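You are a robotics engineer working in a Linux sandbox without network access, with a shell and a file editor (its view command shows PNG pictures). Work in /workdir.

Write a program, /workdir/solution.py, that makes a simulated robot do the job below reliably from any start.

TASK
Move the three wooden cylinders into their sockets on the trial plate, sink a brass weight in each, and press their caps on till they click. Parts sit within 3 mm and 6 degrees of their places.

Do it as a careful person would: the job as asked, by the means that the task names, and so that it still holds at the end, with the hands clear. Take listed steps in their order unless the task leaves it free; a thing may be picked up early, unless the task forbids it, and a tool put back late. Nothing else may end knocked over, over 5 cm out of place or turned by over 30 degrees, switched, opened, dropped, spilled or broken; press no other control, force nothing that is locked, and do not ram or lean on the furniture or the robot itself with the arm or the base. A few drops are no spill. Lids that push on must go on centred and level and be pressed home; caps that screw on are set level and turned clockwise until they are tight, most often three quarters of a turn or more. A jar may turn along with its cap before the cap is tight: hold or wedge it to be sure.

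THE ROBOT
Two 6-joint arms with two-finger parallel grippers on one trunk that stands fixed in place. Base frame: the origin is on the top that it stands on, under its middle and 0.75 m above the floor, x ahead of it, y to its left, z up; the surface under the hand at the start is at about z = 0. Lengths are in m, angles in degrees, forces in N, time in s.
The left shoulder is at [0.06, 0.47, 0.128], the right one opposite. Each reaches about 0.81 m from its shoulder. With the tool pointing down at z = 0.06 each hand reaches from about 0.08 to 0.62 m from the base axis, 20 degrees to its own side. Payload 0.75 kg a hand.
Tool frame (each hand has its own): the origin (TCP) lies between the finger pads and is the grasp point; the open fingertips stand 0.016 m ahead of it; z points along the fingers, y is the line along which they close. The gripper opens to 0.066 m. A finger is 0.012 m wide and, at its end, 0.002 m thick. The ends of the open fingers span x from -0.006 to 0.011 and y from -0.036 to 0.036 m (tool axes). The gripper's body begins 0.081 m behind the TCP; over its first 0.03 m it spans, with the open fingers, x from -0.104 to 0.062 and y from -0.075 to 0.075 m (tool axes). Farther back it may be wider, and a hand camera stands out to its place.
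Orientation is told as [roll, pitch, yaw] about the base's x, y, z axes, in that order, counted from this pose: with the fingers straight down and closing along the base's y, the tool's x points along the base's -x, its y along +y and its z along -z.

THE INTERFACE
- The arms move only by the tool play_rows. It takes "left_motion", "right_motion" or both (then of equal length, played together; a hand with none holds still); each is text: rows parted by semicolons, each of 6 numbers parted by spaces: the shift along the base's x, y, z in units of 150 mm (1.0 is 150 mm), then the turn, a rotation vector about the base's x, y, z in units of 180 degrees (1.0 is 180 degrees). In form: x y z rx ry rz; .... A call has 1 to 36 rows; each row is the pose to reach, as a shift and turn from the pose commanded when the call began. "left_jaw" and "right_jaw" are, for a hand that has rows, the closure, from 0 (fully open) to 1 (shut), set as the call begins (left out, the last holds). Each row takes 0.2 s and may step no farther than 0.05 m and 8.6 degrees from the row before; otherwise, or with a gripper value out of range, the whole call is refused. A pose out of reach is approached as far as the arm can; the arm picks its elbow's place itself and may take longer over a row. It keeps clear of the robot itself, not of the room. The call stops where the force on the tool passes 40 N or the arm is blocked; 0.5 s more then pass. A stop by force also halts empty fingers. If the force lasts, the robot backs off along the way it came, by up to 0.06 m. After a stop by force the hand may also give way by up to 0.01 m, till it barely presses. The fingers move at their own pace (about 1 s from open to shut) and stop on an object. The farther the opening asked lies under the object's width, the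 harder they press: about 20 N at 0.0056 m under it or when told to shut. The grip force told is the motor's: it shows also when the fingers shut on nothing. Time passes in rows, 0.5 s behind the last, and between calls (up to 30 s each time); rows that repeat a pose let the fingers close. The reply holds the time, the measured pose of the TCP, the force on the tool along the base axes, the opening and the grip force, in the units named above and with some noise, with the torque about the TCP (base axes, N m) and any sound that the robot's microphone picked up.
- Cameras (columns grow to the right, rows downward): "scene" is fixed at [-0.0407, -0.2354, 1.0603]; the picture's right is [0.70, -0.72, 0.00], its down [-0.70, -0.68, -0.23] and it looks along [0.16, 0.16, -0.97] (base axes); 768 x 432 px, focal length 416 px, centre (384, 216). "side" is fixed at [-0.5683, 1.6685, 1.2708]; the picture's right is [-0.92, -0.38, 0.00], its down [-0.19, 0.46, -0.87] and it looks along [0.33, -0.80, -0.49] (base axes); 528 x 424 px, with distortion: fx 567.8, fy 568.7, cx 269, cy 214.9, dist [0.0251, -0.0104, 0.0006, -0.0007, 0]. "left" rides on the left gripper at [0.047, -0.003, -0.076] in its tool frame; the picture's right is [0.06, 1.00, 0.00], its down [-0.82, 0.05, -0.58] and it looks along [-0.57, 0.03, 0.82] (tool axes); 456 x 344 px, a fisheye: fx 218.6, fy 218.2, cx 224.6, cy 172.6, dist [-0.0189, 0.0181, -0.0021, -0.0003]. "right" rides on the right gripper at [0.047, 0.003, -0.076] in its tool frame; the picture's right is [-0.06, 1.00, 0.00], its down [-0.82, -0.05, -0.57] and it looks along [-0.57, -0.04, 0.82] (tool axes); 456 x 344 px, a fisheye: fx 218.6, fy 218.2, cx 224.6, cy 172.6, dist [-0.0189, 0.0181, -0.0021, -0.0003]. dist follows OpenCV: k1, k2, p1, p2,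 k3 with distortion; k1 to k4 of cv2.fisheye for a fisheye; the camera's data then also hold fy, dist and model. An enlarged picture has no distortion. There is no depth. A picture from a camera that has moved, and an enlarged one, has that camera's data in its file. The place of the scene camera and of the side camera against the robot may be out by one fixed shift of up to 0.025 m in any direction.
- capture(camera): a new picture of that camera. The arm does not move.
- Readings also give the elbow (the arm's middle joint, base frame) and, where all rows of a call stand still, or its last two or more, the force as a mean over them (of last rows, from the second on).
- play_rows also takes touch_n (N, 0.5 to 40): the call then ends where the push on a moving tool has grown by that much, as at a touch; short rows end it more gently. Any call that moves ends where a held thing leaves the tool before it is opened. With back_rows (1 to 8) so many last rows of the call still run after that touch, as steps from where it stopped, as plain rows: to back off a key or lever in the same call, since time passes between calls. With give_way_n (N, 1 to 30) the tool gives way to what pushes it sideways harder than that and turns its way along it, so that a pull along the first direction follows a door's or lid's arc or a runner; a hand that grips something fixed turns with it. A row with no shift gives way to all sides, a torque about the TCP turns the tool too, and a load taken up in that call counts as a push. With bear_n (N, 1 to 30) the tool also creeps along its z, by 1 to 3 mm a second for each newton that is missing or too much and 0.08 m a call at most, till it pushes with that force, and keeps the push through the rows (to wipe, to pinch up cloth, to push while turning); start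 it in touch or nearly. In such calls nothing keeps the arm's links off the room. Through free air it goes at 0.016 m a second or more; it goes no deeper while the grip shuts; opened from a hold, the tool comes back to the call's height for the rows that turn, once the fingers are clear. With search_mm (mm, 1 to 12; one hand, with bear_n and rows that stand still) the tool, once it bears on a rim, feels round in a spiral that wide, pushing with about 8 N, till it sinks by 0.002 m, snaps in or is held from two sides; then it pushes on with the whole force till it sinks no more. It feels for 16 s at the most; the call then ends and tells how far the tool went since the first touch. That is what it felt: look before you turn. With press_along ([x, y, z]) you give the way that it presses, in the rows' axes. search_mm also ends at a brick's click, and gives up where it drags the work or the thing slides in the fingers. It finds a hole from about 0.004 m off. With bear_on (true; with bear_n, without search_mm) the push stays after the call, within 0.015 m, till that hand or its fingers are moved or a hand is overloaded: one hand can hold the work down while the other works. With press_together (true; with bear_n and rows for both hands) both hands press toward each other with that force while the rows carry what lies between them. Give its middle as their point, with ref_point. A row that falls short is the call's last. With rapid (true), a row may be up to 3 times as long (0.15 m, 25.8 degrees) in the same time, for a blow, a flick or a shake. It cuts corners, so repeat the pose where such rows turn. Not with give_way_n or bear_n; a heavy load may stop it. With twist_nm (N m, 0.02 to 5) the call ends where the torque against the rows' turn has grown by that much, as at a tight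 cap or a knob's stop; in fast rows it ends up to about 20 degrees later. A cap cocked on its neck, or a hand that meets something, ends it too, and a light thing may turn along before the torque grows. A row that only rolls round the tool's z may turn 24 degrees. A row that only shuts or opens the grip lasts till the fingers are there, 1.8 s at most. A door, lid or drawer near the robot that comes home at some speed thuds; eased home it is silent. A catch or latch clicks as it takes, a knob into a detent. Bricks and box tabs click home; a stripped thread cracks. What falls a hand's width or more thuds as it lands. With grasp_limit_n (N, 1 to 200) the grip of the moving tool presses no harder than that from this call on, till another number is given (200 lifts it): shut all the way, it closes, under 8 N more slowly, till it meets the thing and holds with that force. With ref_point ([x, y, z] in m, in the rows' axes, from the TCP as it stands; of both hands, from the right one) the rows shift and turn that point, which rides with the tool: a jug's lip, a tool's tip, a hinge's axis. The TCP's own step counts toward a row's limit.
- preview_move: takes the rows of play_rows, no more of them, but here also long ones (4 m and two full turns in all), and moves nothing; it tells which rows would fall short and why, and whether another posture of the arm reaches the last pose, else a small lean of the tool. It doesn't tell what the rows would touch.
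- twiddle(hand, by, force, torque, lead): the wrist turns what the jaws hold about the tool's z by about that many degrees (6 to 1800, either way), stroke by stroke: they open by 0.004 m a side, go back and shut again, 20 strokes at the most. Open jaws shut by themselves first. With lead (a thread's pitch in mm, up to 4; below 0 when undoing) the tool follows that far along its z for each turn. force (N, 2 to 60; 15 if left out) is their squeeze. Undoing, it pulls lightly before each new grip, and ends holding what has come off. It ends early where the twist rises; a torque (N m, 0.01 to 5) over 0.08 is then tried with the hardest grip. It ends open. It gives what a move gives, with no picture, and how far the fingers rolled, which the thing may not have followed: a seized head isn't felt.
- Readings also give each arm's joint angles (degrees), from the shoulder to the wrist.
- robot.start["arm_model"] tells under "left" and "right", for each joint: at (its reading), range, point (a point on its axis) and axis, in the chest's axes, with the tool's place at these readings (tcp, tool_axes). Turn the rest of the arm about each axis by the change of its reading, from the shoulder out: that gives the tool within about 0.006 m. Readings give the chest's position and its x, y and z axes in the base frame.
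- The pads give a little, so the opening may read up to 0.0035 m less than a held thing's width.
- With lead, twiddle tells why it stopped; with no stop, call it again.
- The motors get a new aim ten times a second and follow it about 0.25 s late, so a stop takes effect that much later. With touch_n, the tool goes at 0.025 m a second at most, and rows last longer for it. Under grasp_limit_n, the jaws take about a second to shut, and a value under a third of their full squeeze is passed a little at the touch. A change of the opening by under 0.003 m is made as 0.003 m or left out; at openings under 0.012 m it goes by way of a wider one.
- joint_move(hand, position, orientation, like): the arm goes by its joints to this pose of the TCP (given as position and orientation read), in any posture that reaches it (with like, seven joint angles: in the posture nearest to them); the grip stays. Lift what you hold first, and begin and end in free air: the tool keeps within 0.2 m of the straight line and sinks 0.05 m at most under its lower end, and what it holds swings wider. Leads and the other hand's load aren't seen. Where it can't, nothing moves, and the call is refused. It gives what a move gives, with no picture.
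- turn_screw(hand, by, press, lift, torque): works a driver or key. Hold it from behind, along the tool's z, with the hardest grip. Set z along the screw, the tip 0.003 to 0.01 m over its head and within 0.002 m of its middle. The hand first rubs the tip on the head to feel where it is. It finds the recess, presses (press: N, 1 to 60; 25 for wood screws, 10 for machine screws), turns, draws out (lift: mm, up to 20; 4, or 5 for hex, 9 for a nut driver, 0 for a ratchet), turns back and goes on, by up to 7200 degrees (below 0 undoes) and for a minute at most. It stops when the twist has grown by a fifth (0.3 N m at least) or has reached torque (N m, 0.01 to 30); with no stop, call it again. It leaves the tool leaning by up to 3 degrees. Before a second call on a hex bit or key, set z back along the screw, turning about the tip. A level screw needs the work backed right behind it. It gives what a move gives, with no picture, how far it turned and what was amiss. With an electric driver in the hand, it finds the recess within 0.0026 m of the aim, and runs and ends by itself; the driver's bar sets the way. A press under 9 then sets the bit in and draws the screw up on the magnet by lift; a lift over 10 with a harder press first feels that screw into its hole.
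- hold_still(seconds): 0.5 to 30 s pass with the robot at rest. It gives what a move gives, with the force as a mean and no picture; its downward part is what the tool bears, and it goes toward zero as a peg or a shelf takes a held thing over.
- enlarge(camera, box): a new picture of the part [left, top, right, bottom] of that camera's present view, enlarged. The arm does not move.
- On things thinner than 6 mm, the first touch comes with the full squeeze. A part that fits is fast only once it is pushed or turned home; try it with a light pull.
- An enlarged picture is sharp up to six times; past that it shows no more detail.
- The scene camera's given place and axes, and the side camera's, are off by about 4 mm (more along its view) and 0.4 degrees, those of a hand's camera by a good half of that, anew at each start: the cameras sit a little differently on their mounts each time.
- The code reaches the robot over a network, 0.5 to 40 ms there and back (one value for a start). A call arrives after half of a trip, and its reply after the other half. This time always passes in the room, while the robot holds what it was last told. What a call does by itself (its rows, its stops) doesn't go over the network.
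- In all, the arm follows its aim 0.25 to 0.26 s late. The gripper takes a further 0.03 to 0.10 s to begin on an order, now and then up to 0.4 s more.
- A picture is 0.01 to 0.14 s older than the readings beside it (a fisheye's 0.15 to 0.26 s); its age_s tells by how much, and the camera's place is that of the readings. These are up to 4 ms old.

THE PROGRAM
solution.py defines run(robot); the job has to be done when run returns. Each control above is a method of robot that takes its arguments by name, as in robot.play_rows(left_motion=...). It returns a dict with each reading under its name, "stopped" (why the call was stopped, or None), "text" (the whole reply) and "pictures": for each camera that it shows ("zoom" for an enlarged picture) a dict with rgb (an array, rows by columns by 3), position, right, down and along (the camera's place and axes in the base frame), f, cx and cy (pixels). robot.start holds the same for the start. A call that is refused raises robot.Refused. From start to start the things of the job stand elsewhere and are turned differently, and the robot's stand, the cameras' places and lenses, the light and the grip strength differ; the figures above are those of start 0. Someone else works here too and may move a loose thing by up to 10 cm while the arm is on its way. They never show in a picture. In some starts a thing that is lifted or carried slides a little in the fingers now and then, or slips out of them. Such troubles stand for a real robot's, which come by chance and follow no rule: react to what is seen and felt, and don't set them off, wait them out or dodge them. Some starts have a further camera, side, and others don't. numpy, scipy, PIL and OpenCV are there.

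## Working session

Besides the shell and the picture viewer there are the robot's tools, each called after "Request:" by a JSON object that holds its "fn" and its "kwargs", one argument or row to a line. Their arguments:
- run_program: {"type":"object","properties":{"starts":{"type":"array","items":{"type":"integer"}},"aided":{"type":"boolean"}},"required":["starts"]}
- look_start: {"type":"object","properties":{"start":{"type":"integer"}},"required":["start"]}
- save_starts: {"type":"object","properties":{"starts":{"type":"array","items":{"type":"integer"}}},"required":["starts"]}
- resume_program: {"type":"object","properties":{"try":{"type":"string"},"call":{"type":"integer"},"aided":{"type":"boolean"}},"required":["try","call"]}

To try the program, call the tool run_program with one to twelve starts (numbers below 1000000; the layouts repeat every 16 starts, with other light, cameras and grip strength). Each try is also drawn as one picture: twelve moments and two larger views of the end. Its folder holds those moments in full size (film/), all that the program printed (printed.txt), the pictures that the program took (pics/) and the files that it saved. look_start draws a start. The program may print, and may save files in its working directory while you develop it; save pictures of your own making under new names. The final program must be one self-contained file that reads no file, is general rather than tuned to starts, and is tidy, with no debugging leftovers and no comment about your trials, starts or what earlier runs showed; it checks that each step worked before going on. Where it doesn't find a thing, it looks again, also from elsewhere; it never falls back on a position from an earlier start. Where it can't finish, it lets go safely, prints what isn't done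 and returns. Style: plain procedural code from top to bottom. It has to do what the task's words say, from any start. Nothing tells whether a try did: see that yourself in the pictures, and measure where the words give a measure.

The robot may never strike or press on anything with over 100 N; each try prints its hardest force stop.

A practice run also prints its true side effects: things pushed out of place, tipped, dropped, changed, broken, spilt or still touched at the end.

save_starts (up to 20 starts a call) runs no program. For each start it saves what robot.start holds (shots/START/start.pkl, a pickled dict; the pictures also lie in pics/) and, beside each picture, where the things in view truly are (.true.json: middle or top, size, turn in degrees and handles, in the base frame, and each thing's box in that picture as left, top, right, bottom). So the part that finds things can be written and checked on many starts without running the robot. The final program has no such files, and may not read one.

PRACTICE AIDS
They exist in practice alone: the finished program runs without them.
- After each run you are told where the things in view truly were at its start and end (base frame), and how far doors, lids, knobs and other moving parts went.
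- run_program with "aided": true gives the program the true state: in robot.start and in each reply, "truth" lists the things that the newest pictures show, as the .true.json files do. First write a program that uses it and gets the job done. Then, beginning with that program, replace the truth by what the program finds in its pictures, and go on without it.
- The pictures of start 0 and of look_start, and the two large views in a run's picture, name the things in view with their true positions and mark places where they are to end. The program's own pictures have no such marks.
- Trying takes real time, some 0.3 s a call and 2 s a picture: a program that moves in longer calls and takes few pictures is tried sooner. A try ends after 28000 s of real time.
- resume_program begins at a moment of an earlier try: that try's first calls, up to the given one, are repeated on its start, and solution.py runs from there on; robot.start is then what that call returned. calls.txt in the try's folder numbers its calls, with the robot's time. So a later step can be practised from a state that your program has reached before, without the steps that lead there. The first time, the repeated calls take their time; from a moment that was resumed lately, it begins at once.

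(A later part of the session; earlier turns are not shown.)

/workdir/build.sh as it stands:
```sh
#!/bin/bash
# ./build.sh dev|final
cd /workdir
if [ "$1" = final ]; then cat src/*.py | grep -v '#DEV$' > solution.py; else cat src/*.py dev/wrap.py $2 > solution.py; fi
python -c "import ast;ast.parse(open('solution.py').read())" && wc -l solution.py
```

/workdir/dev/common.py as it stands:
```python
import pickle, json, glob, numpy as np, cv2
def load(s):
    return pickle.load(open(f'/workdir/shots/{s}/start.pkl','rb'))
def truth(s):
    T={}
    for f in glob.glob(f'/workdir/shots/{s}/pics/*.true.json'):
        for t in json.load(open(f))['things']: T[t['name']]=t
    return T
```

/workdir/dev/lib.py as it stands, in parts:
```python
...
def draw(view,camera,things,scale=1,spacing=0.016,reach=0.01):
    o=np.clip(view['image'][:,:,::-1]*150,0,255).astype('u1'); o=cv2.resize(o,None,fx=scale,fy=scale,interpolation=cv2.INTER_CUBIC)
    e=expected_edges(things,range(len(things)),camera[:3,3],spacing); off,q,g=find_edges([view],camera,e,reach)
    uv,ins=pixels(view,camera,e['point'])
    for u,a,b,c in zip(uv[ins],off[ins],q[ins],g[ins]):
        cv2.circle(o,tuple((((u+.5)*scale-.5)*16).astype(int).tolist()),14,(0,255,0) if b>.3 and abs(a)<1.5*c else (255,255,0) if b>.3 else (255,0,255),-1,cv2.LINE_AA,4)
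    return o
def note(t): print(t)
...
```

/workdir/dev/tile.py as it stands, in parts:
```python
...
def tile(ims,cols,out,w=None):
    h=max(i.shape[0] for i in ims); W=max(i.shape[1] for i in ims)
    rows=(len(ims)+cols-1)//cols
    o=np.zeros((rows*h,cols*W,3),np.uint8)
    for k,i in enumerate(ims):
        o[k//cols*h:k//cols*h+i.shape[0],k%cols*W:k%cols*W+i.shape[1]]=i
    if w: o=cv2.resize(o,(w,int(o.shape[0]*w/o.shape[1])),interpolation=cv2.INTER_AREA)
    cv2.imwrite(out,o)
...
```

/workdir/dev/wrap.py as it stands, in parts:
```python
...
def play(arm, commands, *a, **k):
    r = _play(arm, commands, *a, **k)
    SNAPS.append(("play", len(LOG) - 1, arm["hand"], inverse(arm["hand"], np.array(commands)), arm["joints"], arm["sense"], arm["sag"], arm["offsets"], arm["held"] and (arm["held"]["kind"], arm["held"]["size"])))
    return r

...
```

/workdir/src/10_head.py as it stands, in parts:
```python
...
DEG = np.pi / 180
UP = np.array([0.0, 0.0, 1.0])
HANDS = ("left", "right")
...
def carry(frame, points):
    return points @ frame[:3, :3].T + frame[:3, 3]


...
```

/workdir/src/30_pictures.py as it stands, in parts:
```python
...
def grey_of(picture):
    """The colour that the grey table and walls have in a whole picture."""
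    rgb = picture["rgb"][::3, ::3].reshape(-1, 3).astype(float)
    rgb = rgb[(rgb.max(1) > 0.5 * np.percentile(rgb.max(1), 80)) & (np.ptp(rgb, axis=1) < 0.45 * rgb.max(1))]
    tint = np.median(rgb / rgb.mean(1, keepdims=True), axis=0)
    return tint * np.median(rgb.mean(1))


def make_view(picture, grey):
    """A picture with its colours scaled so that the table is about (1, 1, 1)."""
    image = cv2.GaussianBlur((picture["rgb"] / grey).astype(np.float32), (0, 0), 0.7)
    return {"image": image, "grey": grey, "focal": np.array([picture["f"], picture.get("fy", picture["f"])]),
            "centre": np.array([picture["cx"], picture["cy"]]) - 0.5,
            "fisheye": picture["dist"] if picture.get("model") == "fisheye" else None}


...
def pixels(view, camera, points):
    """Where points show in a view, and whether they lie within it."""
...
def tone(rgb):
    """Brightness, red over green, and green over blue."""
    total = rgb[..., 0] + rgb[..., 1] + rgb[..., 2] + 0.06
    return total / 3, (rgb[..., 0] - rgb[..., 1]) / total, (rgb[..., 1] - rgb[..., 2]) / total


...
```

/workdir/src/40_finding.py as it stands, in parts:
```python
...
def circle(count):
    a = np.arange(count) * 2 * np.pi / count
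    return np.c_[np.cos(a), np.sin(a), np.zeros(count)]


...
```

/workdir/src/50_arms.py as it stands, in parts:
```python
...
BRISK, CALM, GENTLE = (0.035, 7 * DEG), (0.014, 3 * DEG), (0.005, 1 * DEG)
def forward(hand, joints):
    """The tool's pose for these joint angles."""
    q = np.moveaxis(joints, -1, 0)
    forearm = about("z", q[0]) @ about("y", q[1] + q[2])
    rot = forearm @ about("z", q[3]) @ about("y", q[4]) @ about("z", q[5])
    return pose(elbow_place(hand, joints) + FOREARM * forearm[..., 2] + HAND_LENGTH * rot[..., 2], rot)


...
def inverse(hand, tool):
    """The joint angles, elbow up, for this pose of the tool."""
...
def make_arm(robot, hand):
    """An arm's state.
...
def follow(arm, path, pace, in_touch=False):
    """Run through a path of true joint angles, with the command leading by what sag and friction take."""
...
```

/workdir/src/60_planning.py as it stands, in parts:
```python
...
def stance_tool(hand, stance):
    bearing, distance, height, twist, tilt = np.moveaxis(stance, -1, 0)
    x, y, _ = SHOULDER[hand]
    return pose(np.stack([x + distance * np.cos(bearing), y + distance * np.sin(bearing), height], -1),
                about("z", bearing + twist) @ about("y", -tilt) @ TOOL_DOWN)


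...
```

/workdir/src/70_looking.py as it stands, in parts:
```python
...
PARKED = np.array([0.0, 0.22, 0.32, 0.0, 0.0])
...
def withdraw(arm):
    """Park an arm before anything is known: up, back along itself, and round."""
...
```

```bash
cd /workdir && ls -la runs/007_start6 | head -20 && cut -c1-220 runs/007_start6/notes.txt | head -120
```

```text
total 29520
drwxr-xr-x  4 agent agent     4096 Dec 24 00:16 .
drwxr-xr-x 11 agent agent     4096 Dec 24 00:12 ..
-rw-r--r--  1 agent agent     3718 Jan  1  1970 calls.txt
drwxr-xr-x  2 agent agent     4096 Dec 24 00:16 film
-rw-r--r--  1 agent agent  1257455 Jan  1  1970 film.png
-rw-r--r--  1 agent agent 11974218 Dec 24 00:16 log00.pkl
-rw-r--r--  1 agent agent  7532936 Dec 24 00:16 log01.pkl
-rw-r--r--  1 agent agent    12272 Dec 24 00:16 notes.txt
drwxr-xr-x  2 agent agent     4096 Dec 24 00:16 pics
-rw-r--r--  1 agent agent      332 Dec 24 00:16 printed.txt
-rw-r--r--  1 agent agent  9353903 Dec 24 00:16 snaps.pkl
-rw-r--r--  1 agent agent    64723 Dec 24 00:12 solution.py
[4 6s] plate [ 0.326 -0.027 -0.   ] 0.98 leaflet [ 0.52  -0.008  0.   ]
[5 6s] spot tube [ 0.141 -0.029] [0.98 0.81 0.05] [0.9, 0.32, 0.26]
[6 6s] spot tube [0.078 0.112] [0.   0.1  0.94] [None, 0.09, 0.89]
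[7 6s] spot tube [0.417 0.16 ] [0.03 0.83 0.76] [0.23, 0.94, 0.33]
[8 6s] spot weight [0.429 0.034] [0.59 0.97 1.  ] [0.64, 0.25, 0.23]
[9 6s] spot weight [ 0.171 -0.314] [0.04 0.4  0.93] [0.18, 0.56, 0.31]
[10 6s] spot weight [ 0.354 -0.23 ] [0.02 0.12 0.52] [None, 0.17, 0.53]
[11 6s] spot cap [ 0.348 -0.491] [0.43 0.71 1.  ] [0.34, 0.45, 1.0]
[12 6s] spot cap [ 0.447 -0.182] [1.   0.65 0.37] [0.99, 0.44, 0.39]
[13 6s] spot cap [0.3   0.331] [0.64 1.   0.64] [0.37, 1.0, 0.51]
[13 6s] travel left to [0.25  0.114 0.26 ] room 82
[15 12s]    look 14 d [15.8 -3.  -2.3] [ 0.5  1.  -1.7] p:0.95/287 t0:0.91/32 t2:0.95/64 t1:0.95/98 w0:0.95/22 c2:1.00/22 c0:1.00/37
[16 12s]    look 2 d [-1.2 -2.1  0.1] [-0.1  0.1 -0.2] p:0.96/287 t0:0.91/32 t2:0.95/63 t1:0.96/98 w0:0.94/18 c2:1.00/22 c0:1.00/37
[16 12s] fingers 0.95 140 [-2.6  1.6  4.4 -0.8 -0.8  0.6]
[16 12s] shift [-0.0133  0.0014 -0.    ]
[17 12s] spot weight [ 0.336 -0.233] [0.01 0.15 0.61] [None, 0.37, 0.94]
[17 12s] travel left to [0.28 0.47 0.32] room 83
[18 16s] travel right to [ 0.234 -0.165  0.26 ] room 83
[20 20s]    look 14 d [ -3.3 -11.1   0.6] [-1.   1.   1.1] p:0.90/273 t0:1.00/24 t1:0.99/71 w0:1.00/25 c0:1.00/21 c1:1.00/24 w2:0.84/19
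[21 20s]    look 2 d [0.7 0.4 0. ] [ 0.1 -0.1  0. ] p:0.90/275 t0:1.00/25 t1:0.97/71 w0:1.00/25 c0:1.00/22 c1:1.00/24 w2:0.74/19
[21 20s] fingers 0.93 138 [ 2.   0.2 -0.  -1.  -0.9  1.1]
[21 20s] travel right to [ 0.28 -0.47  0.32] room 83
[22 23s] map t0[-4. -7.] t2[-3. -6.] t1[-3. -6.] w0[-2. -6.] w1[-3. -5.] c2[-4. -5.] c0[-3. -6.] c1[-2. -5.] w2[-0. -4.] missing []
[22 23s] == small cylinder right tilt 20 merit 28 spot None
[24 25s] travel right to [0.065 0.115 0.16 ] room 25
[26 31s]    look 11 d [-1.9 -1.6 -1.8] [-0.1  0.4 -0.8] p:1.00/17 t2:0.97/149 t1:1.00/14
[26 31s]   pick off [ 18.    3.2 -48.1] [ 0.7 -0.7 -0.2]
[29 34s]    look 1 d [-1.7  0.5 -0.6] [ 0.  -0.   0.2] p:1.00/19 t2:0.99/153 t1:1.00/19
[29 34s]   pick off [  0.7   0.4 -46.5] [-0.4 -0.1  0. ]
[31 36s]    look 1 d [ 0.2  0.3 -0.3] [-0.1  0.1 -0. ] t2:0.95/240 t1:1.00/5
[31 36s]   grasp off [ 1.3 -0.6  1.9] [-0.3 -0.1  0. ]
[33 38s]   opening 0.0353 for 0.036
[35 40s]    look 2 d [-1.6 -0.3  0.2] [-0.   0.   0.1] p:1.00/26 t2:0.92/248 t1:1.00/18 grip [0.9 0.4 1.8] [-19.5   2.6]
[35 40s] travel right to [ 0.313 -0.121  0.162] room 29
[37 44s]    look 5 d [2.  0.1 2.6] [ 0.  -0.6  0. ] p:0.86/244 t0:1.00/20 t2:0.90/247 t1:0.81/32 c0:1.00/67 grip [1.  0.4 1.9] [-19.7   2.5]
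[37 44s]   place off [-10.6   3.  -69.6] lean 3.1
[41 47s]    look 1 d [ 1.6 -0.6 -0.4] [ 0.1 -0.1 -0. ] p:0.96/178 t0:0.92/26 t2:0.89/248 t1:0.71/38 c0:1.00/78 w2:0.00/11 grip [1.1 0.5 1.7] [-19.6   2.5]
[41 47s]   place off [  0.    0.7 -24. ] lean 0.6
[42 49s]   down -7.2: [-1.8  1.  -6.1] F [0.0, 1.8, 4.2]
[43 51s]   down -26.0: [  1.1   0.2 -23.8] F [1.3, 2.3, 6.9]
[45 51s]    look 1 d [ 0.1 -0.  -0.6] [-0.   0.1  0.1] p:0.89/178 t0:1.00/17 t2:0.91/222 t1:0.76/38 c0:1.00/86 w2:0.00/15 grip [1.  0.4 1.9] [-20.5   2.4]
[45 51s]   seated off [-0.6  0.7  0.5]
[50 55s]    look 1 d [ 0.2 -0.1 -0.2] [0.  0.3 0. ] p:0.90/222 t0:0.96/27 t2:0.99/129 t1:0.81/90 w0:0.92/39 c0:1.00/68
[50 55s] == medium cylinder left tilt 20 merit 28 spot None
[50 55s] travel right to [ 0.28 -0.47  0.32] room 19
[53 60s] travel left to [0.403 0.16  0.19 ] room 25
[55 64s]    look 7 d [-1.3  1.1  0.5] [ 0.4  0.7 -0.7] p:0.96/279 t2:1.00/7 t1:0.89/174 w0:0.97/34
[55 64s]   pick off [  9.6  -1.1 -54.2] [-1.1 -1.   2. ]
[58 67s]    look 1 d [-0.  -2.1 -1.2] [-0.3 -0.2 -0.1] p:0.98/273 t2:0.91/11 t1:0.92/191 w0:1.00/36 w2:0.90/10
[58 67s]   pick off [ -0.4   2.6 -43.6] [ 0.5  0.1 -0.1]
[61 70s]    look 1 d [-0.5 -0.8 -0.4] [-0.   0.  -0.1] p:0.96/276 t2:0.89/9 t1:0.91/191 w0:1.00/33 w2:0.75/8
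[61 70s]   pick off [ -0.    0.9 -44.8] [ 0.2 -0.   0.1]
[63 72s]    look 1 d [-0.   0.   1.5] [ 0.1 -0.2 -0.1] p:0.97/264 t1:0.88/273 w0:0.70/30
[63 72s]   grasp off [ 1.  -1.2 -3. ] [0.1 0.3 0.1]
[65 74s]   opening 0.0426 for 0.044
[67 76s]    look 1 d [ 0.6 -0.6 -2.6] [-0.   0.2  0.1] p:0.98/257 t2:1.00/5 t1:0.89/276 w0:0.95/41 grip [1.8 0.  8.5] [-20.1  -0.3]
[67 76s] travel left to [ 0.312 -0.025  0.199] room 26
[69 78s]    look 3 d [1.5 2.6 4.7] [-0.5 -0.6  0.3] p:0.93/100 t2:0.93/14 t1:0.85/276 w0:0.85/34 w1:1.00/9 grip [ 1.9 -0.   8.4] [-20.2  -0.3]
[69 78s]   place off [ -1.1  -0.7 -65.7] lean 1.0
[73 82s]    look 1 d [-0.7 -1.7 -0.8] [-0.2  0.2 -0.1] p:0.97/129 t2:0.87/15 t1:0.85/276 w0:0.89/44 grip [2.  0.  8.4] [-20.2  -0.3]
[73 82s]   place off [  0.7   3.8 -22.9] lean 0.6
[77 85s]    look 1 d [-0.  -0.2 -0.2] [ 0.   0.  -0.1] p:0.98/123 t2:0.86/14 t1:0.86/276 w0:0.91/44 grip [1.9 0.  8.4] [-20.2  -0.3]
[77 85s]   place off [ -0.4   0.4 -26.2] lean 0.2
[78 86s]   down -9.4: [ -0.7   0.7 -11.8] F [-0.3, -1.5, 3.5]
[79 88s]   down -28.2: [  1.1  -0.2 -26. ] F [2.1, -4.2, 8.4]
[81 88s]    look 1 d [-0.1 -0.2 -0.6] [ 0.2  0.1 -0.1] p:0.98/135 t2:0.94/35 t1:0.78/256 w0:0.94/53 grip [2.  0.  8.3] [-20.9  -0.2]
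[81 88s]   seated off [-0.8 -0.4  0.3]
[86 93s]    look 2 d [0.8 0.1 0.1] [0.1 0.1 0.2] p:0.96/99 t2:0.97/80 t1:0.97/160 w0:0.83/35 w1:0.88/16 c2:1.00/24 c0:0.98/53
[86 93s] == large cylinder left tilt 10 merit 30 spot None
[88 95s] travel left to [ 0.129 -0.029  0.219] room 23
[90 98s]    look 2 d [ 3.7 -0.   2.7] [-0.4 -0.2  0.5] p:0.93/175 t0:0.99/181 t2:1.00/7 t1:0.90/93 w0:0.91/22 w1:1.00/27 c2:1.00/22 c0:0.00/5
[90 98s]   pick off [ -2.8   0.7 -65.6] [ 0.6  0.3 -0.7]
[93 101s]    look 1 d [-2.5 -0.1 -1.2] [ 0.3  0.2 -0.3] p:0.94/165 t0:0.98/215 t2:0.75/4 t1:0.88/66 w0:1.00/20 w1:1.00/28 c2:1.00/22
[93 101s]   pick off [  2.2   0.6 -42.4] [-0.8 -0.2  0.1]
[96 103s]    look 1 d [-0.6 -0.1  0.7] [ 0.1  0.1 -0. ] p:0.93/165 t0:0.97/211 t2:1.00/4 t1:0.90/71 w0:0.95/20 w1:1.00/26 c2:1.00/22
[96 103s]   pick off [  0.3   0.1 -45. ] [-0.1 -0.1  0.2]
[98 105s]    look 1 d [-0.1  0.3 -0.6] [ 0.  -0.2 -0.1] p:0.94/140 t0:0.89/278 t1:0.95/37 w0:1.00/9 w1:0.73/11 c2:1.00/24
[98 105s]   grasp off [ 0.3 -3.   0.7] [0.2 0.1 0.2]
[100 107s]   opening 0.051 for 0.052
[102 109s]    look 2 d [ 0.1 -0.6 -0.9] [-0.1 -0.   0. ] p:0.94/168 t0:0.91/277 t2:0.75/8 t1:0.93/73 w0:1.00/22 c2:1.00/22 c0:0.00/7 grip [-0.3  0.   6.3] [-9.7  0.1]
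[102 109s] travel left to [0.312 0.07  0.226] room 23
[104 112s]    look 2 d [-2.   0.1  0.3] [-0.1  0.7 -0.5] p:0.94/126 t0:0.88/277 t2:0.80/5 t1:0.92/13 w0:1.00/15 grip [-0.2 -0.   6.3] [-9.8  0. ]
[104 112s]   place off [ -0.8   4.1 -61.4] lean 1.0
[108 115s]    look 1 d [ 1.1 -0.4 -1.1] [ 0.2 -0.1  0.1] p:0.99/110 t0:0.89/277 t2:0.91/11 t1:0.96/23 w0:0.71/7 grip [-0.2  0.   6.3] [-9.8  0. ]
[108 115s]   place off [  3.1  -2.7 -22.5] lean 0.8
[112 118s]    look 1 d [ 0.3  0.2 -0.9] [-0.1 -0.2  0. ] p:0.99/128 t0:0.89/277 t2:0.89/9 t1:0.85/20 w0:0.89/9 grip [-0.2  0.   6.3] [-9.8  0. ]
[112 118s]   place off [ -0.3   0.2 -22.9] lean 0.3
[113 120s]   down -6.1: [ 0.2  0.6 -4.9] F [0.9, -1.0, 1.1]
[114 121s]   down -24.9: [ -0.9  -0.  -23.4] F [-0.6, -1.2, 2.6]
[116 121s]    look 1 d [ 0.1  0.  -0.2] [ 0.1 -0.1  0. ] p:0.95/133 t0:0.85/260 t2:0.88/8 t1:0.91/57 w0:0.86/7 grip [-0.2  0.   6.3] [-9.7 -0. ]
[116 121s]   seated off [0.9 0.2 0.6]
[121 125s]    look 2 d [ 0.5  0.  -0.2] [-0.1 -0.3  0.1] p:0.94/119 t0:0.97/176 t2:0.88/34 t1:0.99/90 w0:0.70/20 c2:1.00/12 c0:1.00/42
[121 125s] == small weight right tilt 10 merit 30 spot None
[121 125s] travel left to [0.28 0.47 0.32] room 24
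[124 131s] travel right to [ 0.338 -0.22   0.098] room 32
[126 134s]    look 7 d [ 2.7 -1.5  4. ] [-0.3 -0.1 -0.3] p:0.99/77 t2:1.00/3 w0:1.00/17 c0:1.00/45 w2:0.56/39
[126 134s]   pick off [ -2.2   0.4 -53.5] [ 0.1 -0.3 -0.3]
[129 137s]    look 1 d [-0.3  0.  -2.1] [0.2 0.1 0.2] p:0.95/56 w0:0.90/20 c0:1.00/46 w2:0.52/54
[129 137s]   pick off [  1.8  -1.  -22.3] [ 0.3 -0.2 -0.5]
[132 140s]    look 1 d [ 0.2 -0.1  0.1] [ 0.2 -0.1  0.1] p:0.98/62 w0:0.89/19 c0:1.00/47 w2:0.58/50
[132 140s]   pick off [  1.4   0.5 -28.3] [-0.2  0.   0. ]
[134 142s]    look 1 d [-0.3  0.1 -0.3] [0.1 0.  0.1] p:0.98/48 w0:0.89/19 c0:1.00/51 w2:0.68/76
[134 142s]   grasp off [ 1.5 -0.3 -0.2] [-0.3  0.   0.1]
[136 144s]   opening 0.0171 for 0.0178
[137 146s] STOPPED stopped in row 6 (right hand): the held thing left the tool; the commanded pose is now the measured one
[138 146s]    look 1 d [ 0.1 -0.2 -0.3] [-0.1 -0.   0. ] p:1.00/57 w2:0.41/41 grip [ 3.3 -0.5  6.1] [-10.6   0.2]
[138 146s] travel right to [ 0.313 -0.119  0.197] room 15
[140 148s]    look 3 d [-2.1 -0.2  0.2] [-0.5  0.3 -0. ] p:0.86/163 t2:0.96/81 t1:0.80/25 c0:1.00/59 w2:0.00/40 grip [ 3.3 -0.5  6.1] [-10.6   0.2]
[140 148s]   place off [ -4.4  -2.  -45.9] lean 1.9
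[144 151s]    look 1 d [ 0.2  1.  -0.1] [ 0.2 -0.3  0. ] p:0.83/167 t2:0.99/85 t1:0.75/24 w0:0.00/7 c0:1.00/64 w2:0.00/40 grip [ 3.3 -0.5  6.1] [-10.6   0.2]
[144 151s]   place off [ -1.   -3.5 -34.5] lean 0.8
[148 154s]    look 1 d [-0.1  0.1  0.5] [-0.  -0.  -0.1] p:0.83/146 t2:0.99/74 t1:0.60/20 w0:0.09/11 c0:1.00/64 w2:0.12/43 grip [ 3.3 -0.5  6.1] [-10.6   0.2]
[148 154s]   place off [  1.6   0.9 -32.5] lean 0.4
[152 158s]    look 1 d [ 0.1  0.2 -0.4] [ 0.1  0.  -0.1] p:0.84/170 t2:0.98/87 t1:0.71/24 w0:0.00/6 c0:1.00/64 w2:0.00/40 grip [ 3.3 -0.5  6.1] [-10.6   0.2]
[152 158s]   place off [ -2.5  -1.1 -34.4] lean 0.2
[156 161s]    look 1 d [-0.   0.  -0.4] [-0.  0.  0.] p:0.86/159 t2:0.97/80 t1:0.70/20 w0:0.00/8 c0:1.00/63 w2:0.00/40 grip [ 3.3 -0.5  6.1] [-10.6   0.2]
[156 161s]   place off [  1.7   1.5 -32.8] lean 0.3
[160 164s]    look 1 d [ 0.4 -0.1  0.3] [ 0.1 -0.1 -0. ] p:0.84/165 t2:0.99/84 t1:0.73/22 w0:0.00/9 c0:1.00/64 w2:0.00/40 grip [ 3.3 -0.5  6.1] [-10.6   0.2]
[160 164s]   place off [ -1.6  -0.5 -32.6] lean 0.3
[164 168s]    look 1 d [-0.3  0.  -0.8] [-0.1  0.1  0. ] p:0.82/158 t2:0.98/84 t1:0.77/22 w0:0.00/9 c0:1.00/64 w2:0.00/40 grip [ 3.3 -0.5  6.1] [-10.6   0.2]
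```

View /workdir/runs/007_start6/film.png

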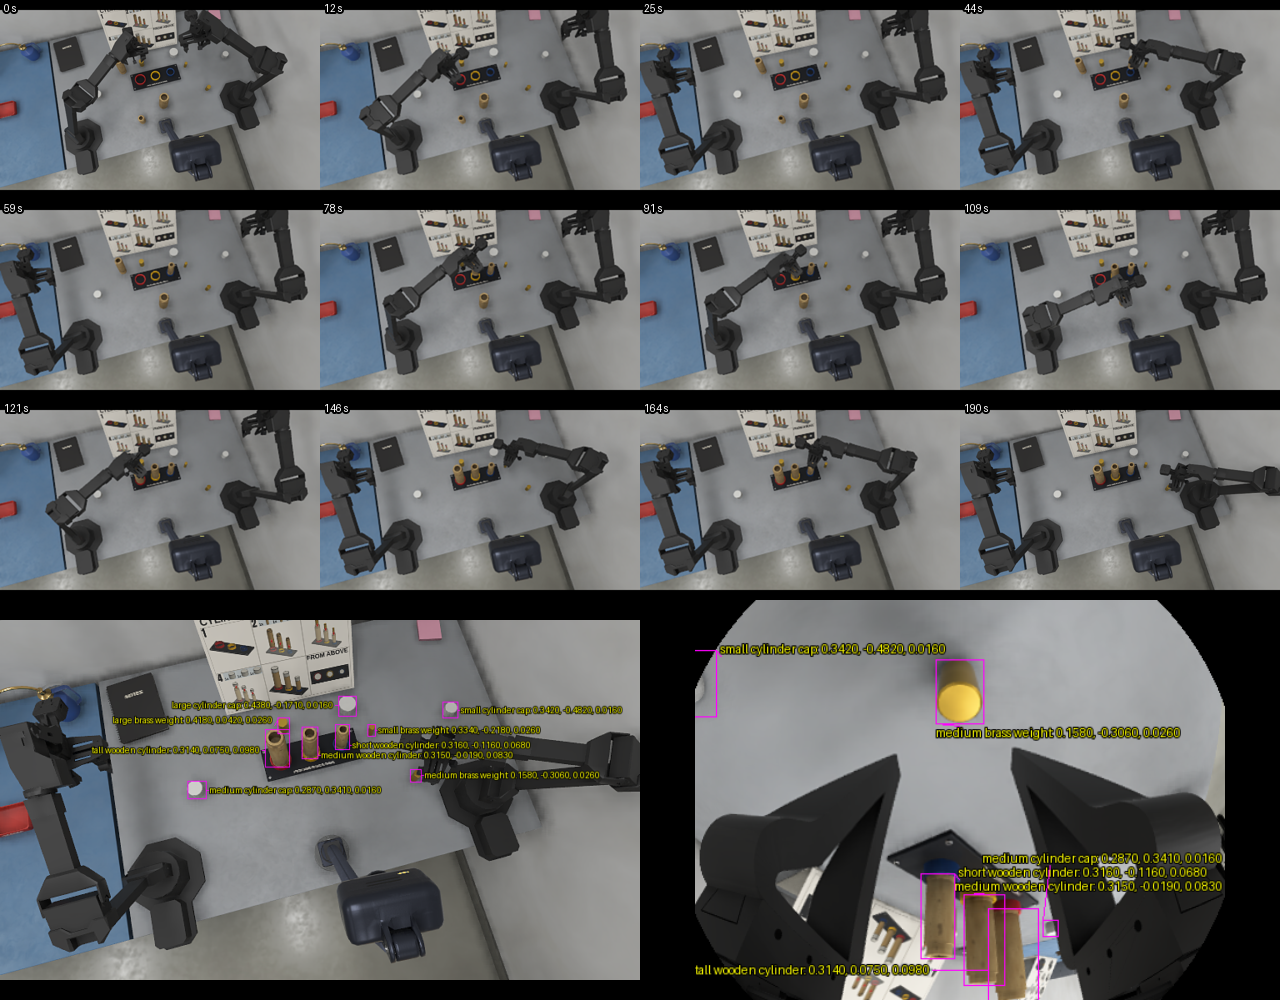

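```bash
cd /workdir && cat >> dev/lib.py <<'EOF'
import types
def runlog(run):
    L=[]
    for f in sorted(glob.glob(f'/workdir/runs/{run}/log[0-9]*.pkl')): L+=pickle.load(open(f,'rb'))
    return L,pickle.load(open(f'/workdir/runs/{run}/snaps.pkl','rb'))
def dec(r):
    return dict(r,pictures={c:dict(p,rgb=cv2.imdecode(p['rgb'],1)) for c,p in r['pictures'].items()})
def pic(L,i): return list(dec(L[i][2])['pictures'].values())[0]
def fake(L,i):
    st=[i]
    def m(name):
        def f(**k):
            assert L[st[0]][0]==name,(L[st[0]][0],name); st[0]+=1; return dec(L[st[0]-1][2])
        return f
    return types.SimpleNamespace(start=dec(L[0][2]),Refused=KeyError,**{n:m(n) for n in ('play_rows','capture','enlarge','hold_still')})
def fitted(L,S,i):
    s=[s for s in S if s[0]=='fitted' and s[1]<=i<s[1]+s[2]][-1]
    p=pic(L,s[1]);g=grey_of(p)
    return [make_view(pic(L,s[1]+k),g) for k in range(s[2])],s[3],s[4]
EOF
cat > dev/show.py <<'EOF'
# show.py run cols idx[r] ...   (r = raw)
from lib import *
L,S=runlog(sys.argv[1]);ims=[]
for a in sys.argv[3:]:
    i=int(a.rstrip('r'))
    if a.endswith('r'): o=pic(L,i)['rgb'][:,:,::-1].copy(); o=cv2.resize(o,None,fx=1.4,fy=1.4,interpolation=cv2.INTER_CUBIC)
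    else:
        v,c,t=fitted(L,S,i);o=draw(v[L[i][0]=='enlarge'],c,t,1.4)
    cv2.putText(o,a,(5,20),0,.7,(0,255,255),2);ims.append(o)
tile(ims,int(sys.argv[2]),'/workdir/tmp/o.png',min(640,1500//int(sys.argv[2])))
EOF
cat dev/tile.py; cd dev; python show.py 007_start6 2 134r 134 138r 138; python -c "
from lib import *
for r in ('007_start6','007_start15'):
    L,S=runlog(r);print(L[-1][2]['text'])
L,S=runlog('007_start6');print(L[137][2]['text'],L[136][2]['text'])
" | grep -v '^left\|chest'; tail -22 ../runs/007_start12/notes.txt | cut -c1-200 | head -12
```

```text
import sys,cv2,numpy as np
def tile(ims,cols,out,w=None):
    h=max(i.shape[0] for i in ims); W=max(i.shape[1] for i in ims)
    rows=(len(ims)+cols-1)//cols
    o=np.zeros((rows*h,cols*W,3),np.uint8)
    for k,i in enumerate(ims):
        o[k//cols*h:k//cols*h+i.shape[0],k%cols*W:k%cols*W+i.shape[1]]=i
    if w: o=cv2.resize(o,(w,int(o.shape[0]*w/o.shape[1])),interpolation=cv2.INTER_AREA)
    cv2.imwrite(out,o)
if __name__=='__main__':
    ims=[]
    for f in sys.argv[3:]:
        i=cv2.imread(f); cv2.putText(i,f.split('/')[-1],(3,12),0,0.45,(0,255,255),1); ims.append(i)
    tile(ims,int(sys.argv[2]),sys.argv[1])
time: 189.9
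right_position: [0.1647, -0.2969, 0.1096]
right_orientation: [-0.3, -12.5, 57.5]
right_contact_force: [1.0, -1.1, -1.4]
right_ft_torque: [-0.09, 0.11, 0.1]
right_opening: 0.0459
right_grasp_force: 0.0
right_joint angles: [59.5, -34.8, 0.0, 145.0, -0.8, 57.3, 2.4]
right_elbow: [-0.0021, -0.5762, 0.4081]
right joints allow a turn about the tool's z of: [170.0, -170.0]
the right upper arm leant on something, up to 32 N
hardest press of base, trunk or arm so far: 31 N
stops so far: 1
stopped in row 10 (right hand): the arm was blocked (upper arm on something outside); the commanded pose is now the measured one
time: 124.3
right_position: [0.1899, -0.3273, 0.2321]
right_orientation: [-2.1, -23.1, -24.6]
right_contact_force: [-1.0, -0.2, -0.4]
right_ft_torque: [-0.01, -0.13, -0.11]
right_opening: 0.066
right_grasp_force: 0.0
right_joint angles: [71.2, -31.9, 0.0, 121.6, -22.8, 94.6, 95.3]
right_elbow: [0.0252, -0.5721, 0.4141]
right joints allow a turn about the tool's z of: [80.0, -270.0]
the right upper arm leant on something, up to 44 N
hardest press of base, trunk or arm so far: 44 N
stops so far: 1
stopped in row 21 (right hand): the arm was blocked (upper arm on something outside); the commanded pose is now the measured one
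time: 146.1
right_position: [0.3352, -0.2121, 0.0958]
right_orientation: [-0.2, -11.1, 52.0]
right_contact_force: [-1.7, -0.4, -1.4]
right_ft_torque: [0.01, -0.1, -0.04]
right_opening: 0.0
right_grasp_force: 18.4
right_joint angles: [42.3, 2.2, 0.0, 114.3, 2.1, 52.6, -10.9]
right_elbow: [0.112, -0.4218, 0.426]
right joints allow a turn about the tool's z of: [180.0, -160.0]
stopped in row 6 (right hand): the held thing left the tool; the commanded pose is now the measured one time: 143.9
right_position: [0.3348, -0.2121, 0.0471]
right_orientation: [-0.1, -11.3, 51.4]
right_contact_force: [2.3, 1.4, 5.7]
right_mean force: [1.71, 1.06, 6.03]
right_ft_torque: [-0.1, 0.2, -0.11]
right_opening: 0.0171
right_grasp_force: 25.6
right_joint angles: [42.3, 6.9, 0.0, 119.0, 2.5, 43.1, -10.9]
right_elbow: [0.1301, -0.4059, 0.419]
right joints allow a turn about the tool's z of: [180.0, -160.0]
[161 172s]   place off [ -0.3  -0.5 -22.6] lean 0.1
[162 173s]   down -5.8: [ 0.6  0.1 -5.6] F [0.1, -1.2, 2.4]
[163 175s]   down -24.6: [  1.4  -0.6 -22.5] F [4.0, -7.5, 7.7]
[165 175s]    look 1 d [-0.5 -0.4 -0.8] [ 0. -0.  0.] p:0.96/139 t0:0.86/249 t1:0.81/52 w0:0.92/38 c0:1.00/27 w2:0.75/8 grip [1.  0.  9.4] [-10.3   0.2]
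[165 175s]   seated off [-1.  -0.7  0.7]
[170 179s]    look 2 d [-0.1 -0.4 -0.4] [ 0.  -0.1  0.1] p:0.95/131 t0:0.95/173 t2:1.00/19 t1:0.97/70 w1:1.00/27 w0:0.70/30 c0:1.00/40 c2:1.00/19 w2:1.00/25
[170 179s] == small weight right tilt 10 merit 30 spot None
[170 179s] travel left to [0.28 0.47 0.32] room 23
[173 185s] travel right to [ 0.413 -0.261  0.098] room 32
[175 188s]    look 8 d [ 3.1 -2.5  8. ] [ 0.1 -1.1 -2.2] p:0.99/88 t2:1.00/14 w1:0.88/8 w2:0.25/40
[175 188s] Traceback (most recent call last):
  File "solution.py", line 1263, in run
```

View /workdir/tmp/o.png

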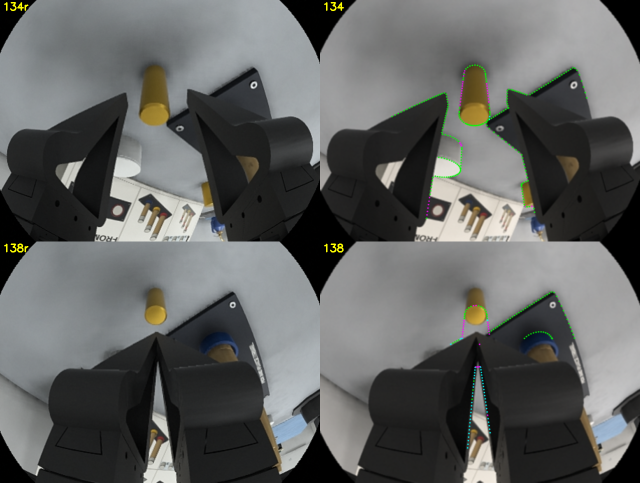

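```bash
cd /workdir/dev && sed -i "s/min(640,1500\/\/int(sys.argv\[2\]))/min(1400,640*int(sys.argv[2]))/" show.py && cat > t6.py <<'EOF'
from lib import *
ims=[]
for r,i in (('007_start6',134),('007_start12',175)):
    L,S=runlog(r);v,c,t=fitted(L,S,i);w=[x for x in t if x['kind']=='weight' and x['size']==2][0]
    u=pixels(v[0],c,carry(w['pose'],UP*.02))[0].astype(int)
    row=v[0]['image'][u[1],u[0]-26:u[0]+2:2];l,rr,g=tone(row);print(l,rr,g,sep='\n')
    ims.append(cv2.resize(pic(L,i)['rgb'][max(u[1]-50,0):u[1]+70,u[0]-60:u[0]+60,::-1],None,fx=4,fy=4,interpolation=cv2.INTER_CUBIC))
    j=[s for s in S if s[0]=='look'][-1][2][0];p=pic(L,3);vv=make_view(p,grey_of(p));o=p['rgb'][:,:,::-1].copy()
    P=j['plate']['pose'][:3,3]
    for d,col in ((-.6,(0,0,255)),(-.65,(0,255,0)),(-.7,(255,0,0))):
        for x in np.arange(-.3,.5,.05):
            cv2.circle(o,tuple(pixels(vv,j['scene'],P+[x,d,0])[0].astype(int).tolist()),1,col,-1)
            cv2.circle(o,tuple(pixels(vv,j['scene'],P+[-d-.2,x-.3,0])[0].astype(int).tolist()),1,col,-1)
    ims.append(o)
tile(ims,2,'../tmp/o.png')
EOF
python t6.py
```

```text
[0.77 0.76 0.75 0.73 0.7  0.54 0.47 0.45 0.44 0.43 0.43 0.44 0.45 0.46]
[ 0.   -0.   -0.   -0.    0.01  0.04  0.07  0.08  0.08  0.09  0.09  0.09  0.09  0.09]
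[-0.   -0.   -0.   -0.    0.01  0.08  0.15  0.18  0.19  0.21  0.22  0.22  0.22  0.23]
[0.89 0.9  0.9  0.91 0.91 0.92 0.8  0.71 0.78 0.78 0.77 0.78 0.79 0.79]
[-0.   -0.    0.    0.    0.    0.01  0.03  0.09  0.1   0.1   0.11  0.1   0.1   0.1 ]
[-0.   -0.   -0.   -0.   -0.    0.01  0.07  0.19  0.22  0.23  0.23  0.24  0.23  0.23]
```

View /workdir/tmp/o.png

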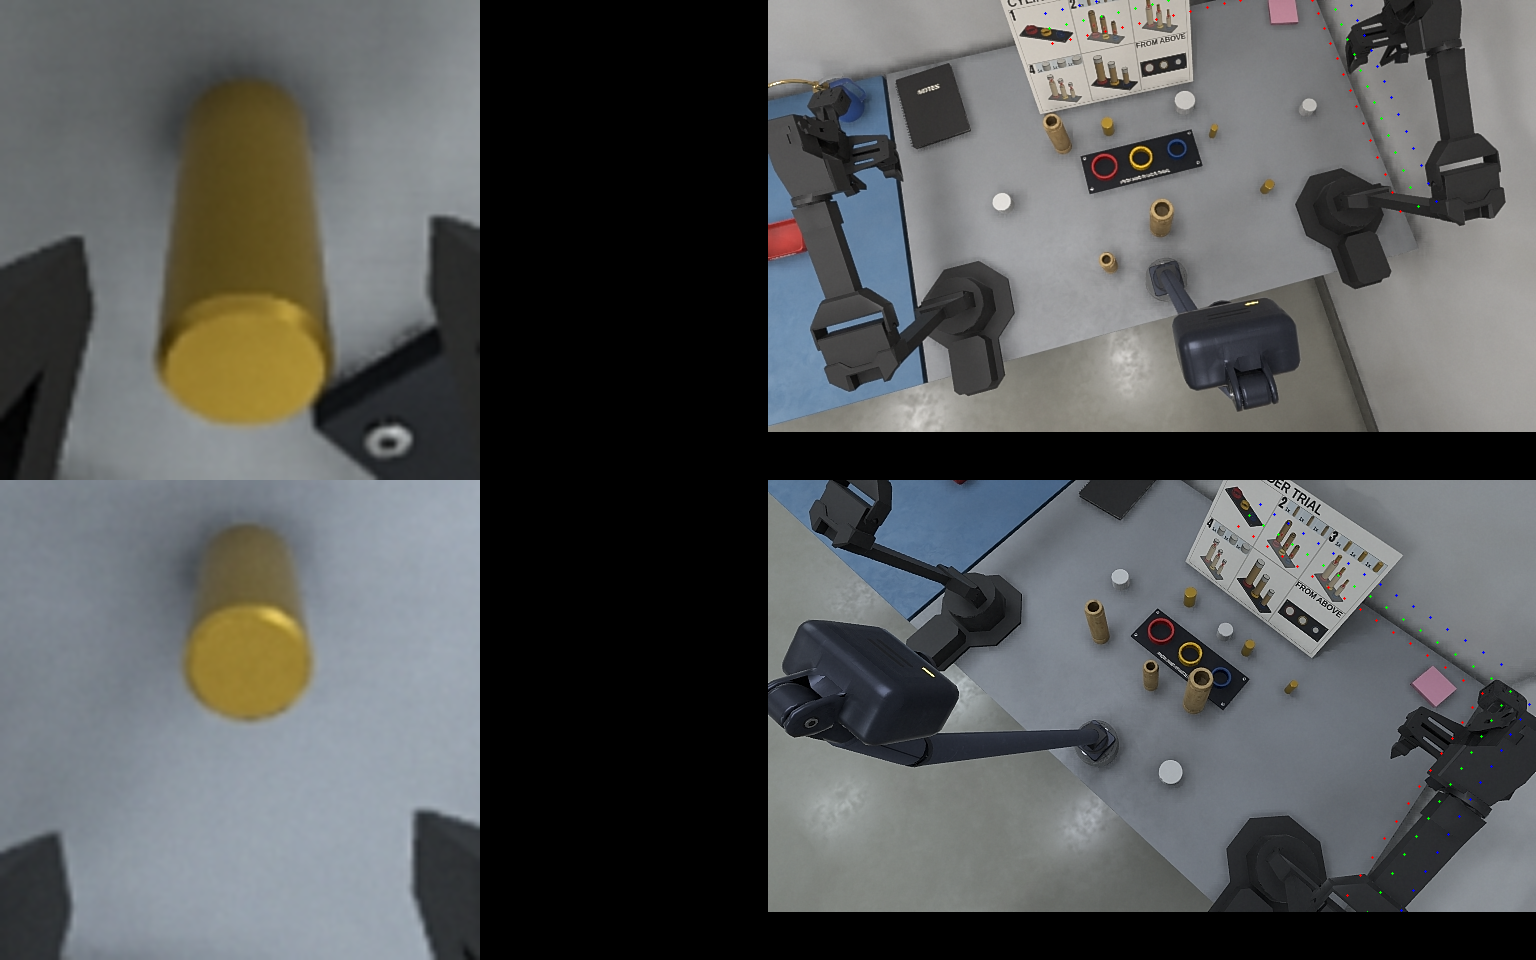

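```bash
cd /workdir/dev && cat > t7.py <<'EOF'
from lib import *
L,S=runlog(sys.argv[1]);a,b=int(sys.argv[2]),int(sys.argv[3])
P=[s for s in S if s[0]=='play' and a<=s[1]<=b];ref=P[-1][4]
for s in P:
    print(s[1],len(s[3]),'cmd',(s[3][-1]-ref)/DEG,'q',(s[4]-ref)/DEG,'lag',(s[3][-1]-s[4])/DEG)
EOF
python t7.py 007_start6 141 174
```

```text
141 3 cmd [-1.39 -2.14 -0.87  0.01  1.08  0.66] q [-0.97 -0.57 -1.81 -0.55  1.01  0.97] lag [-0.42 -1.56  0.94  0.57  0.07 -0.3 ]
142 6 cmd [ 0.11 -0.34  1.08  0.81 -1.14 -0.14] q [-0.09 -0.26  0.56  0.29 -1.42  0.3 ] lag [ 0.21 -0.08  0.51  0.52  0.28 -0.43]
145 4 cmd [-1.46 -2.1  -1.62 -0.52  2.11  0.8 ] q [-1.09 -0.84 -1.34 -0.69  2.1   0.49] lag [-0.37 -1.26 -0.29  0.17  0.01  0.31]
146 6 cmd [ 0.04 -0.3   1.22  0.68 -0.51 -0.4 ] q [-0.23 -0.15  0.75  0.43 -0.51 -0.17] lag [ 0.26 -0.15  0.47  0.24  0.   -0.23]
149 4 cmd [-1.45 -2.1  -1.68 -0.74  1.79  0.88] q [-1.42 -0.77 -1.5  -0.58  1.59  0.33] lag [-0.03 -1.33 -0.18 -0.16  0.2   0.55]
150 7 cmd [ 0.05 -0.3   1.16  0.46 -0.83 -0.32] q [-0.28  0.1   0.04  0.11 -0.54 -0.12] lag [ 0.33 -0.39  1.12  0.35 -0.29 -0.2 ]
153 4 cmd [-1.28 -2.33 -1.12 -0.7   1.68  0.89] q [-1.04 -1.21 -0.44 -0.62  1.18  0.53] lag [-0.24 -1.12 -0.67 -0.08  0.5   0.36]
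154 6 cmd [ 0.22 -0.53  1.73  0.5  -0.94 -0.31] q [ 0.17 -0.55  1.12 -0.3  -0.75  0.47] lag [ 0.05  0.02  0.61  0.8  -0.19 -0.78]
157 4 cmd [-1.57 -1.94 -1.68 -0.27  1.82  0.32] q [-1.42 -0.63 -1.58 -0.36  1.82  0.27] lag [-0.15 -1.32 -0.1   0.09 -0.    0.05]
158 6 cmd [-0.07 -0.14  1.17  0.93 -0.8  -0.88] q [-0.39 -0.01  0.5   0.52 -0.8  -0.65] lag [ 0.31 -0.13  0.66  0.41  0.   -0.23]
161 4 cmd [-1.25 -2.06 -1.62 -0.65  2.06  0.87] q [-1.3  -0.78 -1.04 -0.4   1.54  0.01] lag [ 0.06 -1.28 -0.58 -0.25  0.52  0.87]
162 6 cmd [ 0.25 -0.26  1.23  0.55 -0.56 -0.33] q [-0.11 -0.1   0.4   0.19 -0.31  0.02] lag [ 0.37 -0.16  0.82  0.36 -0.25 -0.35]
165 4 cmd [-1.24 -2.1  -1.6  -0.72  1.86  0.76] q [-0.96 -0.68 -1.39 -1.02  1.8   0.62] lag [-0.28 -1.42 -0.21  0.3   0.05  0.14]
166 6 cmd [ 0.26 -0.3   1.25  0.48 -0.76 -0.44] q [-0.07  0.08  0.16  0.13 -0.55 -0.21] lag [ 0.32 -0.38  1.09  0.34 -0.21 -0.23]
169 4 cmd [-1.34 -2.33 -1.29 -0.68  1.91  0.84] q [-1.19 -1.15 -0.46 -0.68  1.23  0.4 ] lag [-0.15 -1.18 -0.83  0.01  0.68  0.44]
170 6 cmd [ 0.16 -0.53  1.55  0.52 -0.71 -0.36] q [-0.12 -0.6   1.3   0.18 -1.    0.03] lag [ 0.28  0.08  0.26  0.34  0.29 -0.39]
173 4 cmd [-1.35 -1.86 -2.1  -0.69  2.31  0.64] q [-1.21 -0.75 -1.69 -0.78  2.06  0.4 ] lag [-0.14 -1.11 -0.41  0.1   0.25  0.24]
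174 6 cmd [ 0.15 -0.06  0.74  0.51 -0.31 -0.56] q [0. 0. 0. 0. 0. 0.] lag [ 0.15 -0.06  0.74  0.51 -0.31 -0.56]
```

```bash
cd /workdir && cat > dev/exp1.py <<'EOF'

def _run(robot):
    job = {"robot": robot, "arms": {hand: make_arm(robot, hand) for hand in HANDS}}
    for arm in job["arms"].values():
        withdraw(arm)
    arm = job["arms"]["right"]
    st = np.array([50 * DEG, 0.43, 0.24, 0, 10 * DEG])
    follow(arm, inverse("right", stance_tool("right", np.linspace(PARKED, st, 20))), BRISK)
    q0 = inverse("right", arm["command"])
    rng = np.random.default_rng(0)
    sg = np.array([1, 1, 1, 1, -1, 1.0])
    for name, mask in (("all", np.ones(6)), ("wrist", np.array([0, 0, 0, 1, 1, 0]))):
        for B, n, same in ((1.5, 1, 0), (2.5, 1, 0), (4, 1, 0), (2.5, 2, 0), (4, 2, 0), (2.5, 1, 1), (4, 1, 1)):
            lags = []
            for k in range(8):
                goal = q0 + rng.uniform(-0.2, 0.2, 6) * DEG * mask
                back = goal - sg * B * DEG * mask
                rows = list(forward("right", np.linspace(back, goal, n + 1)[1:]))
                if same:
                    play(arm, [forward("right", back)] * 2 + rows)
                else:
                    play(arm, [forward("right", back)])
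                    play(arm, rows)
                lags.append((goal - arm["joints"]) / DEG)
            a = arm["joints"]
            play(arm, rows[-1:])
            note(f"{name} B{B} n{n} same{same} mean {np.mean(lags, 0).round(2)} std {np.std(lags, 0).round(2)} after {((arm['joints'] - a) / DEG).round(2)}")
EOF
./build.sh dev dev/exp1.py
```

```text
1299 solution.py
```

Request:
{"fn": "run_program", "kwargs": {
  "starts": [6,12,7],
  "aided": true
}}

```text
start 6: the program ran to its end; ended at 35 s after 38 calls; force stops 0; side effects: none; picture: runs/008_start6/film.png
truly, at the start (base frame, m): tall wooden cylinder middle [0.132, -0.021, 0.09], turned -130.0 degrees; large brass weight middle [0.418, 0.042, 0.026], turned 149.0 degrees; medium wooden cylinder middle [0.405, 0.167, 0.075], turned 179.0 degrees; medium brass weight middle [0.158, -0.306, 0.026], turned -130.0 degrees; short wooden cylinder middle [0.068, 0.121, 0.06], turned 158.0 degrees; small brass weight middle [0.337, -0.218, 0.026], turned -109.0 degrees; large cylinder cap middle [0.438, -0.171, 0.016], turned -25.0 degrees; medium cylinder cap middle [0.287, 0.341, 0.016], turned -135.0 degrees; small cylinder cap middle [0.342, -0.482, 0.016], turned -36.0 degrees; leaflet middle [0.6, -0.005, 0.133], turned -91.0 degrees
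truly, at the end (base frame, m): tall wooden cylinder middle [0.132, -0.021, 0.09], turned -130.0 degrees; large brass weight middle [0.418, 0.042, 0.026], turned 149.0 degrees; medium wooden cylinder middle [0.405, 0.167, 0.075], turned 179.0 degrees; medium brass weight middle [0.158, -0.306, 0.026], turned -130.0 degrees; short wooden cylinder middle [0.068, 0.121, 0.06], turned 158.0 degrees; small brass weight middle [0.337, -0.218, 0.026], turned -109.0 degrees; large cylinder cap middle [0.438, -0.171, 0.016], turned -25.0 degrees; medium cylinder cap middle [0.287, 0.341, 0.016], turned -135.0 degrees; small cylinder cap middle [0.342, -0.482, 0.016], turned -36.0 degrees; leaflet middle [0.6, -0.005, 0.133], turned -91.0 degrees
ne 1255, in f
    r = getattr(robot, name)(**k)
           ~~~~~~~~~~~~^^
Refused: row 1 steps farther than a row can; nothing moved

[37 35s] END real 33 cpu 0

start 12: the program ran to its end; ended at 34 s after 38 calls; force stops 0; side effects: none; picture: runs/008_start12/film.png
truly, at the start (base frame, m): tall wooden cylinder middle [0.226, -0.105, 0.09], turned 111.0 degrees; large brass weight middle [0.435, 0.08, 0.026], turned 58.0 degrees; medium wooden cylinder middle [0.21, 0.187, 0.075], turned 59.0 degrees; medium brass weight middle [0.418, -0.118, 0.026], turned 65.0 degrees; short wooden cylinder middle [0.196, 0.006, 0.06], turned 68.0 degrees; small brass weight middle [0.405, -0.258, 0.026], turned 144.0 degrees; large cylinder cap middle [0.061, -0.171, 0.016], turned -91.0 degrees; medium cylinder cap middle [0.361, 0.255, 0.016], turned -50.0 degrees; small cylinder cap middle [0.421, -0.046, 0.016], turned 41.0 degrees; leaflet middle [0.614, -0.045, 0.133], turned -91.0 degrees
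truly, at the end (base frame, m): tall wooden cylinder middle [0.226, -0.105, 0.09], turned 111.0 degrees; large brass weight middle [0.435, 0.08, 0.026], turned 58.0 degrees; medium wooden cylinder middle [0.21, 0.187, 0.075], turned 59.0 degrees; medium brass weight middle [0.418, -0.118, 0.026], turned 65.0 degrees; short wooden cylinder middle [0.196, 0.006, 0.06], turned 68.0 degrees; small brass weight middle [0.405, -0.258, 0.026], turned 144.0 degrees; large cylinder cap middle [0.061, -0.171, 0.016], turned -91.0 degrees; medium cylinder cap middle [0.361, 0.255, 0.016], turned -50.0 degrees; small cylinder cap middle [0.421, -0.046, 0.016], turned 41.0 degrees; leaflet middle [0.614, -0.045, 0.133], turned -91.0 degrees
ne 1255, in f
    r = getattr(robot, name)(**k)
           ~~~~~~~~~~~~^^
Refused: row 1 steps farther than a row can; nothing moved

[37 34s] END real 30 cpu 0

start 7: the program ran to its end; ended at 35 s after 38 calls; force stops 0; side effects: none; picture: runs/008_start7/film.png
truly, at the start (base frame, m): tall wooden cylinder middle [0.325, -0.448, 0.09], turned 11.0 degrees; large brass weight middle [0.24, 0.168, 0.026], turned -110.0 degrees; medium wooden cylinder middle [0.423, 0.215, 0.075], turned 23.0 degrees; medium brass weight middle [0.148, 0.035, 0.026], turned -24.0 degrees; short wooden cylinder middle [0.172, 0.341, 0.06], turned 49.0 degrees; small brass weight middle [0.279, -0.319, 0.026], turned -107.0 degrees; large cylinder cap middle [0.338, -0.335, 0.016], turned 169.0 degrees; medium cylinder cap middle [0.451, 0.024, 0.016], turned -67.0 degrees; small cylinder cap middle [0.153, -0.266, 0.016], turned -180.0 degrees; leaflet middle [0.596, -0.027, 0.133], turned -90.0 degrees
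truly, at the end (base frame, m): tall wooden cylinder middle [0.325, -0.448, 0.09], turned 11.0 degrees; large brass weight middle [0.24, 0.168, 0.026], turned -110.0 degrees; medium wooden cylinder middle [0.423, 0.215, 0.075], turned 23.0 degrees; medium brass weight middle [0.148, 0.035, 0.026], turned -24.0 degrees; short wooden cylinder middle [0.172, 0.341, 0.06], turned 49.0 degrees; small brass weight middle [0.279, -0.319, 0.026], turned -107.0 degrees; large cylinder cap middle [0.338, -0.335, 0.016], turned 169.0 degrees; medium cylinder cap middle [0.451, 0.024, 0.016], turned -67.0 degrees; small cylinder cap middle [0.153, -0.266, 0.016], turned -180.0 degrees; leaflet middle [0.596, -0.027, 0.133], turned -90.0 degrees
ne 1255, in f
    r = getattr(robot, name)(**k)
           ~~~~~~~~~~~~^^
Refused: row 1 steps farther than a row can; nothing moved

[37 35s] END real 33 cpu 0
```

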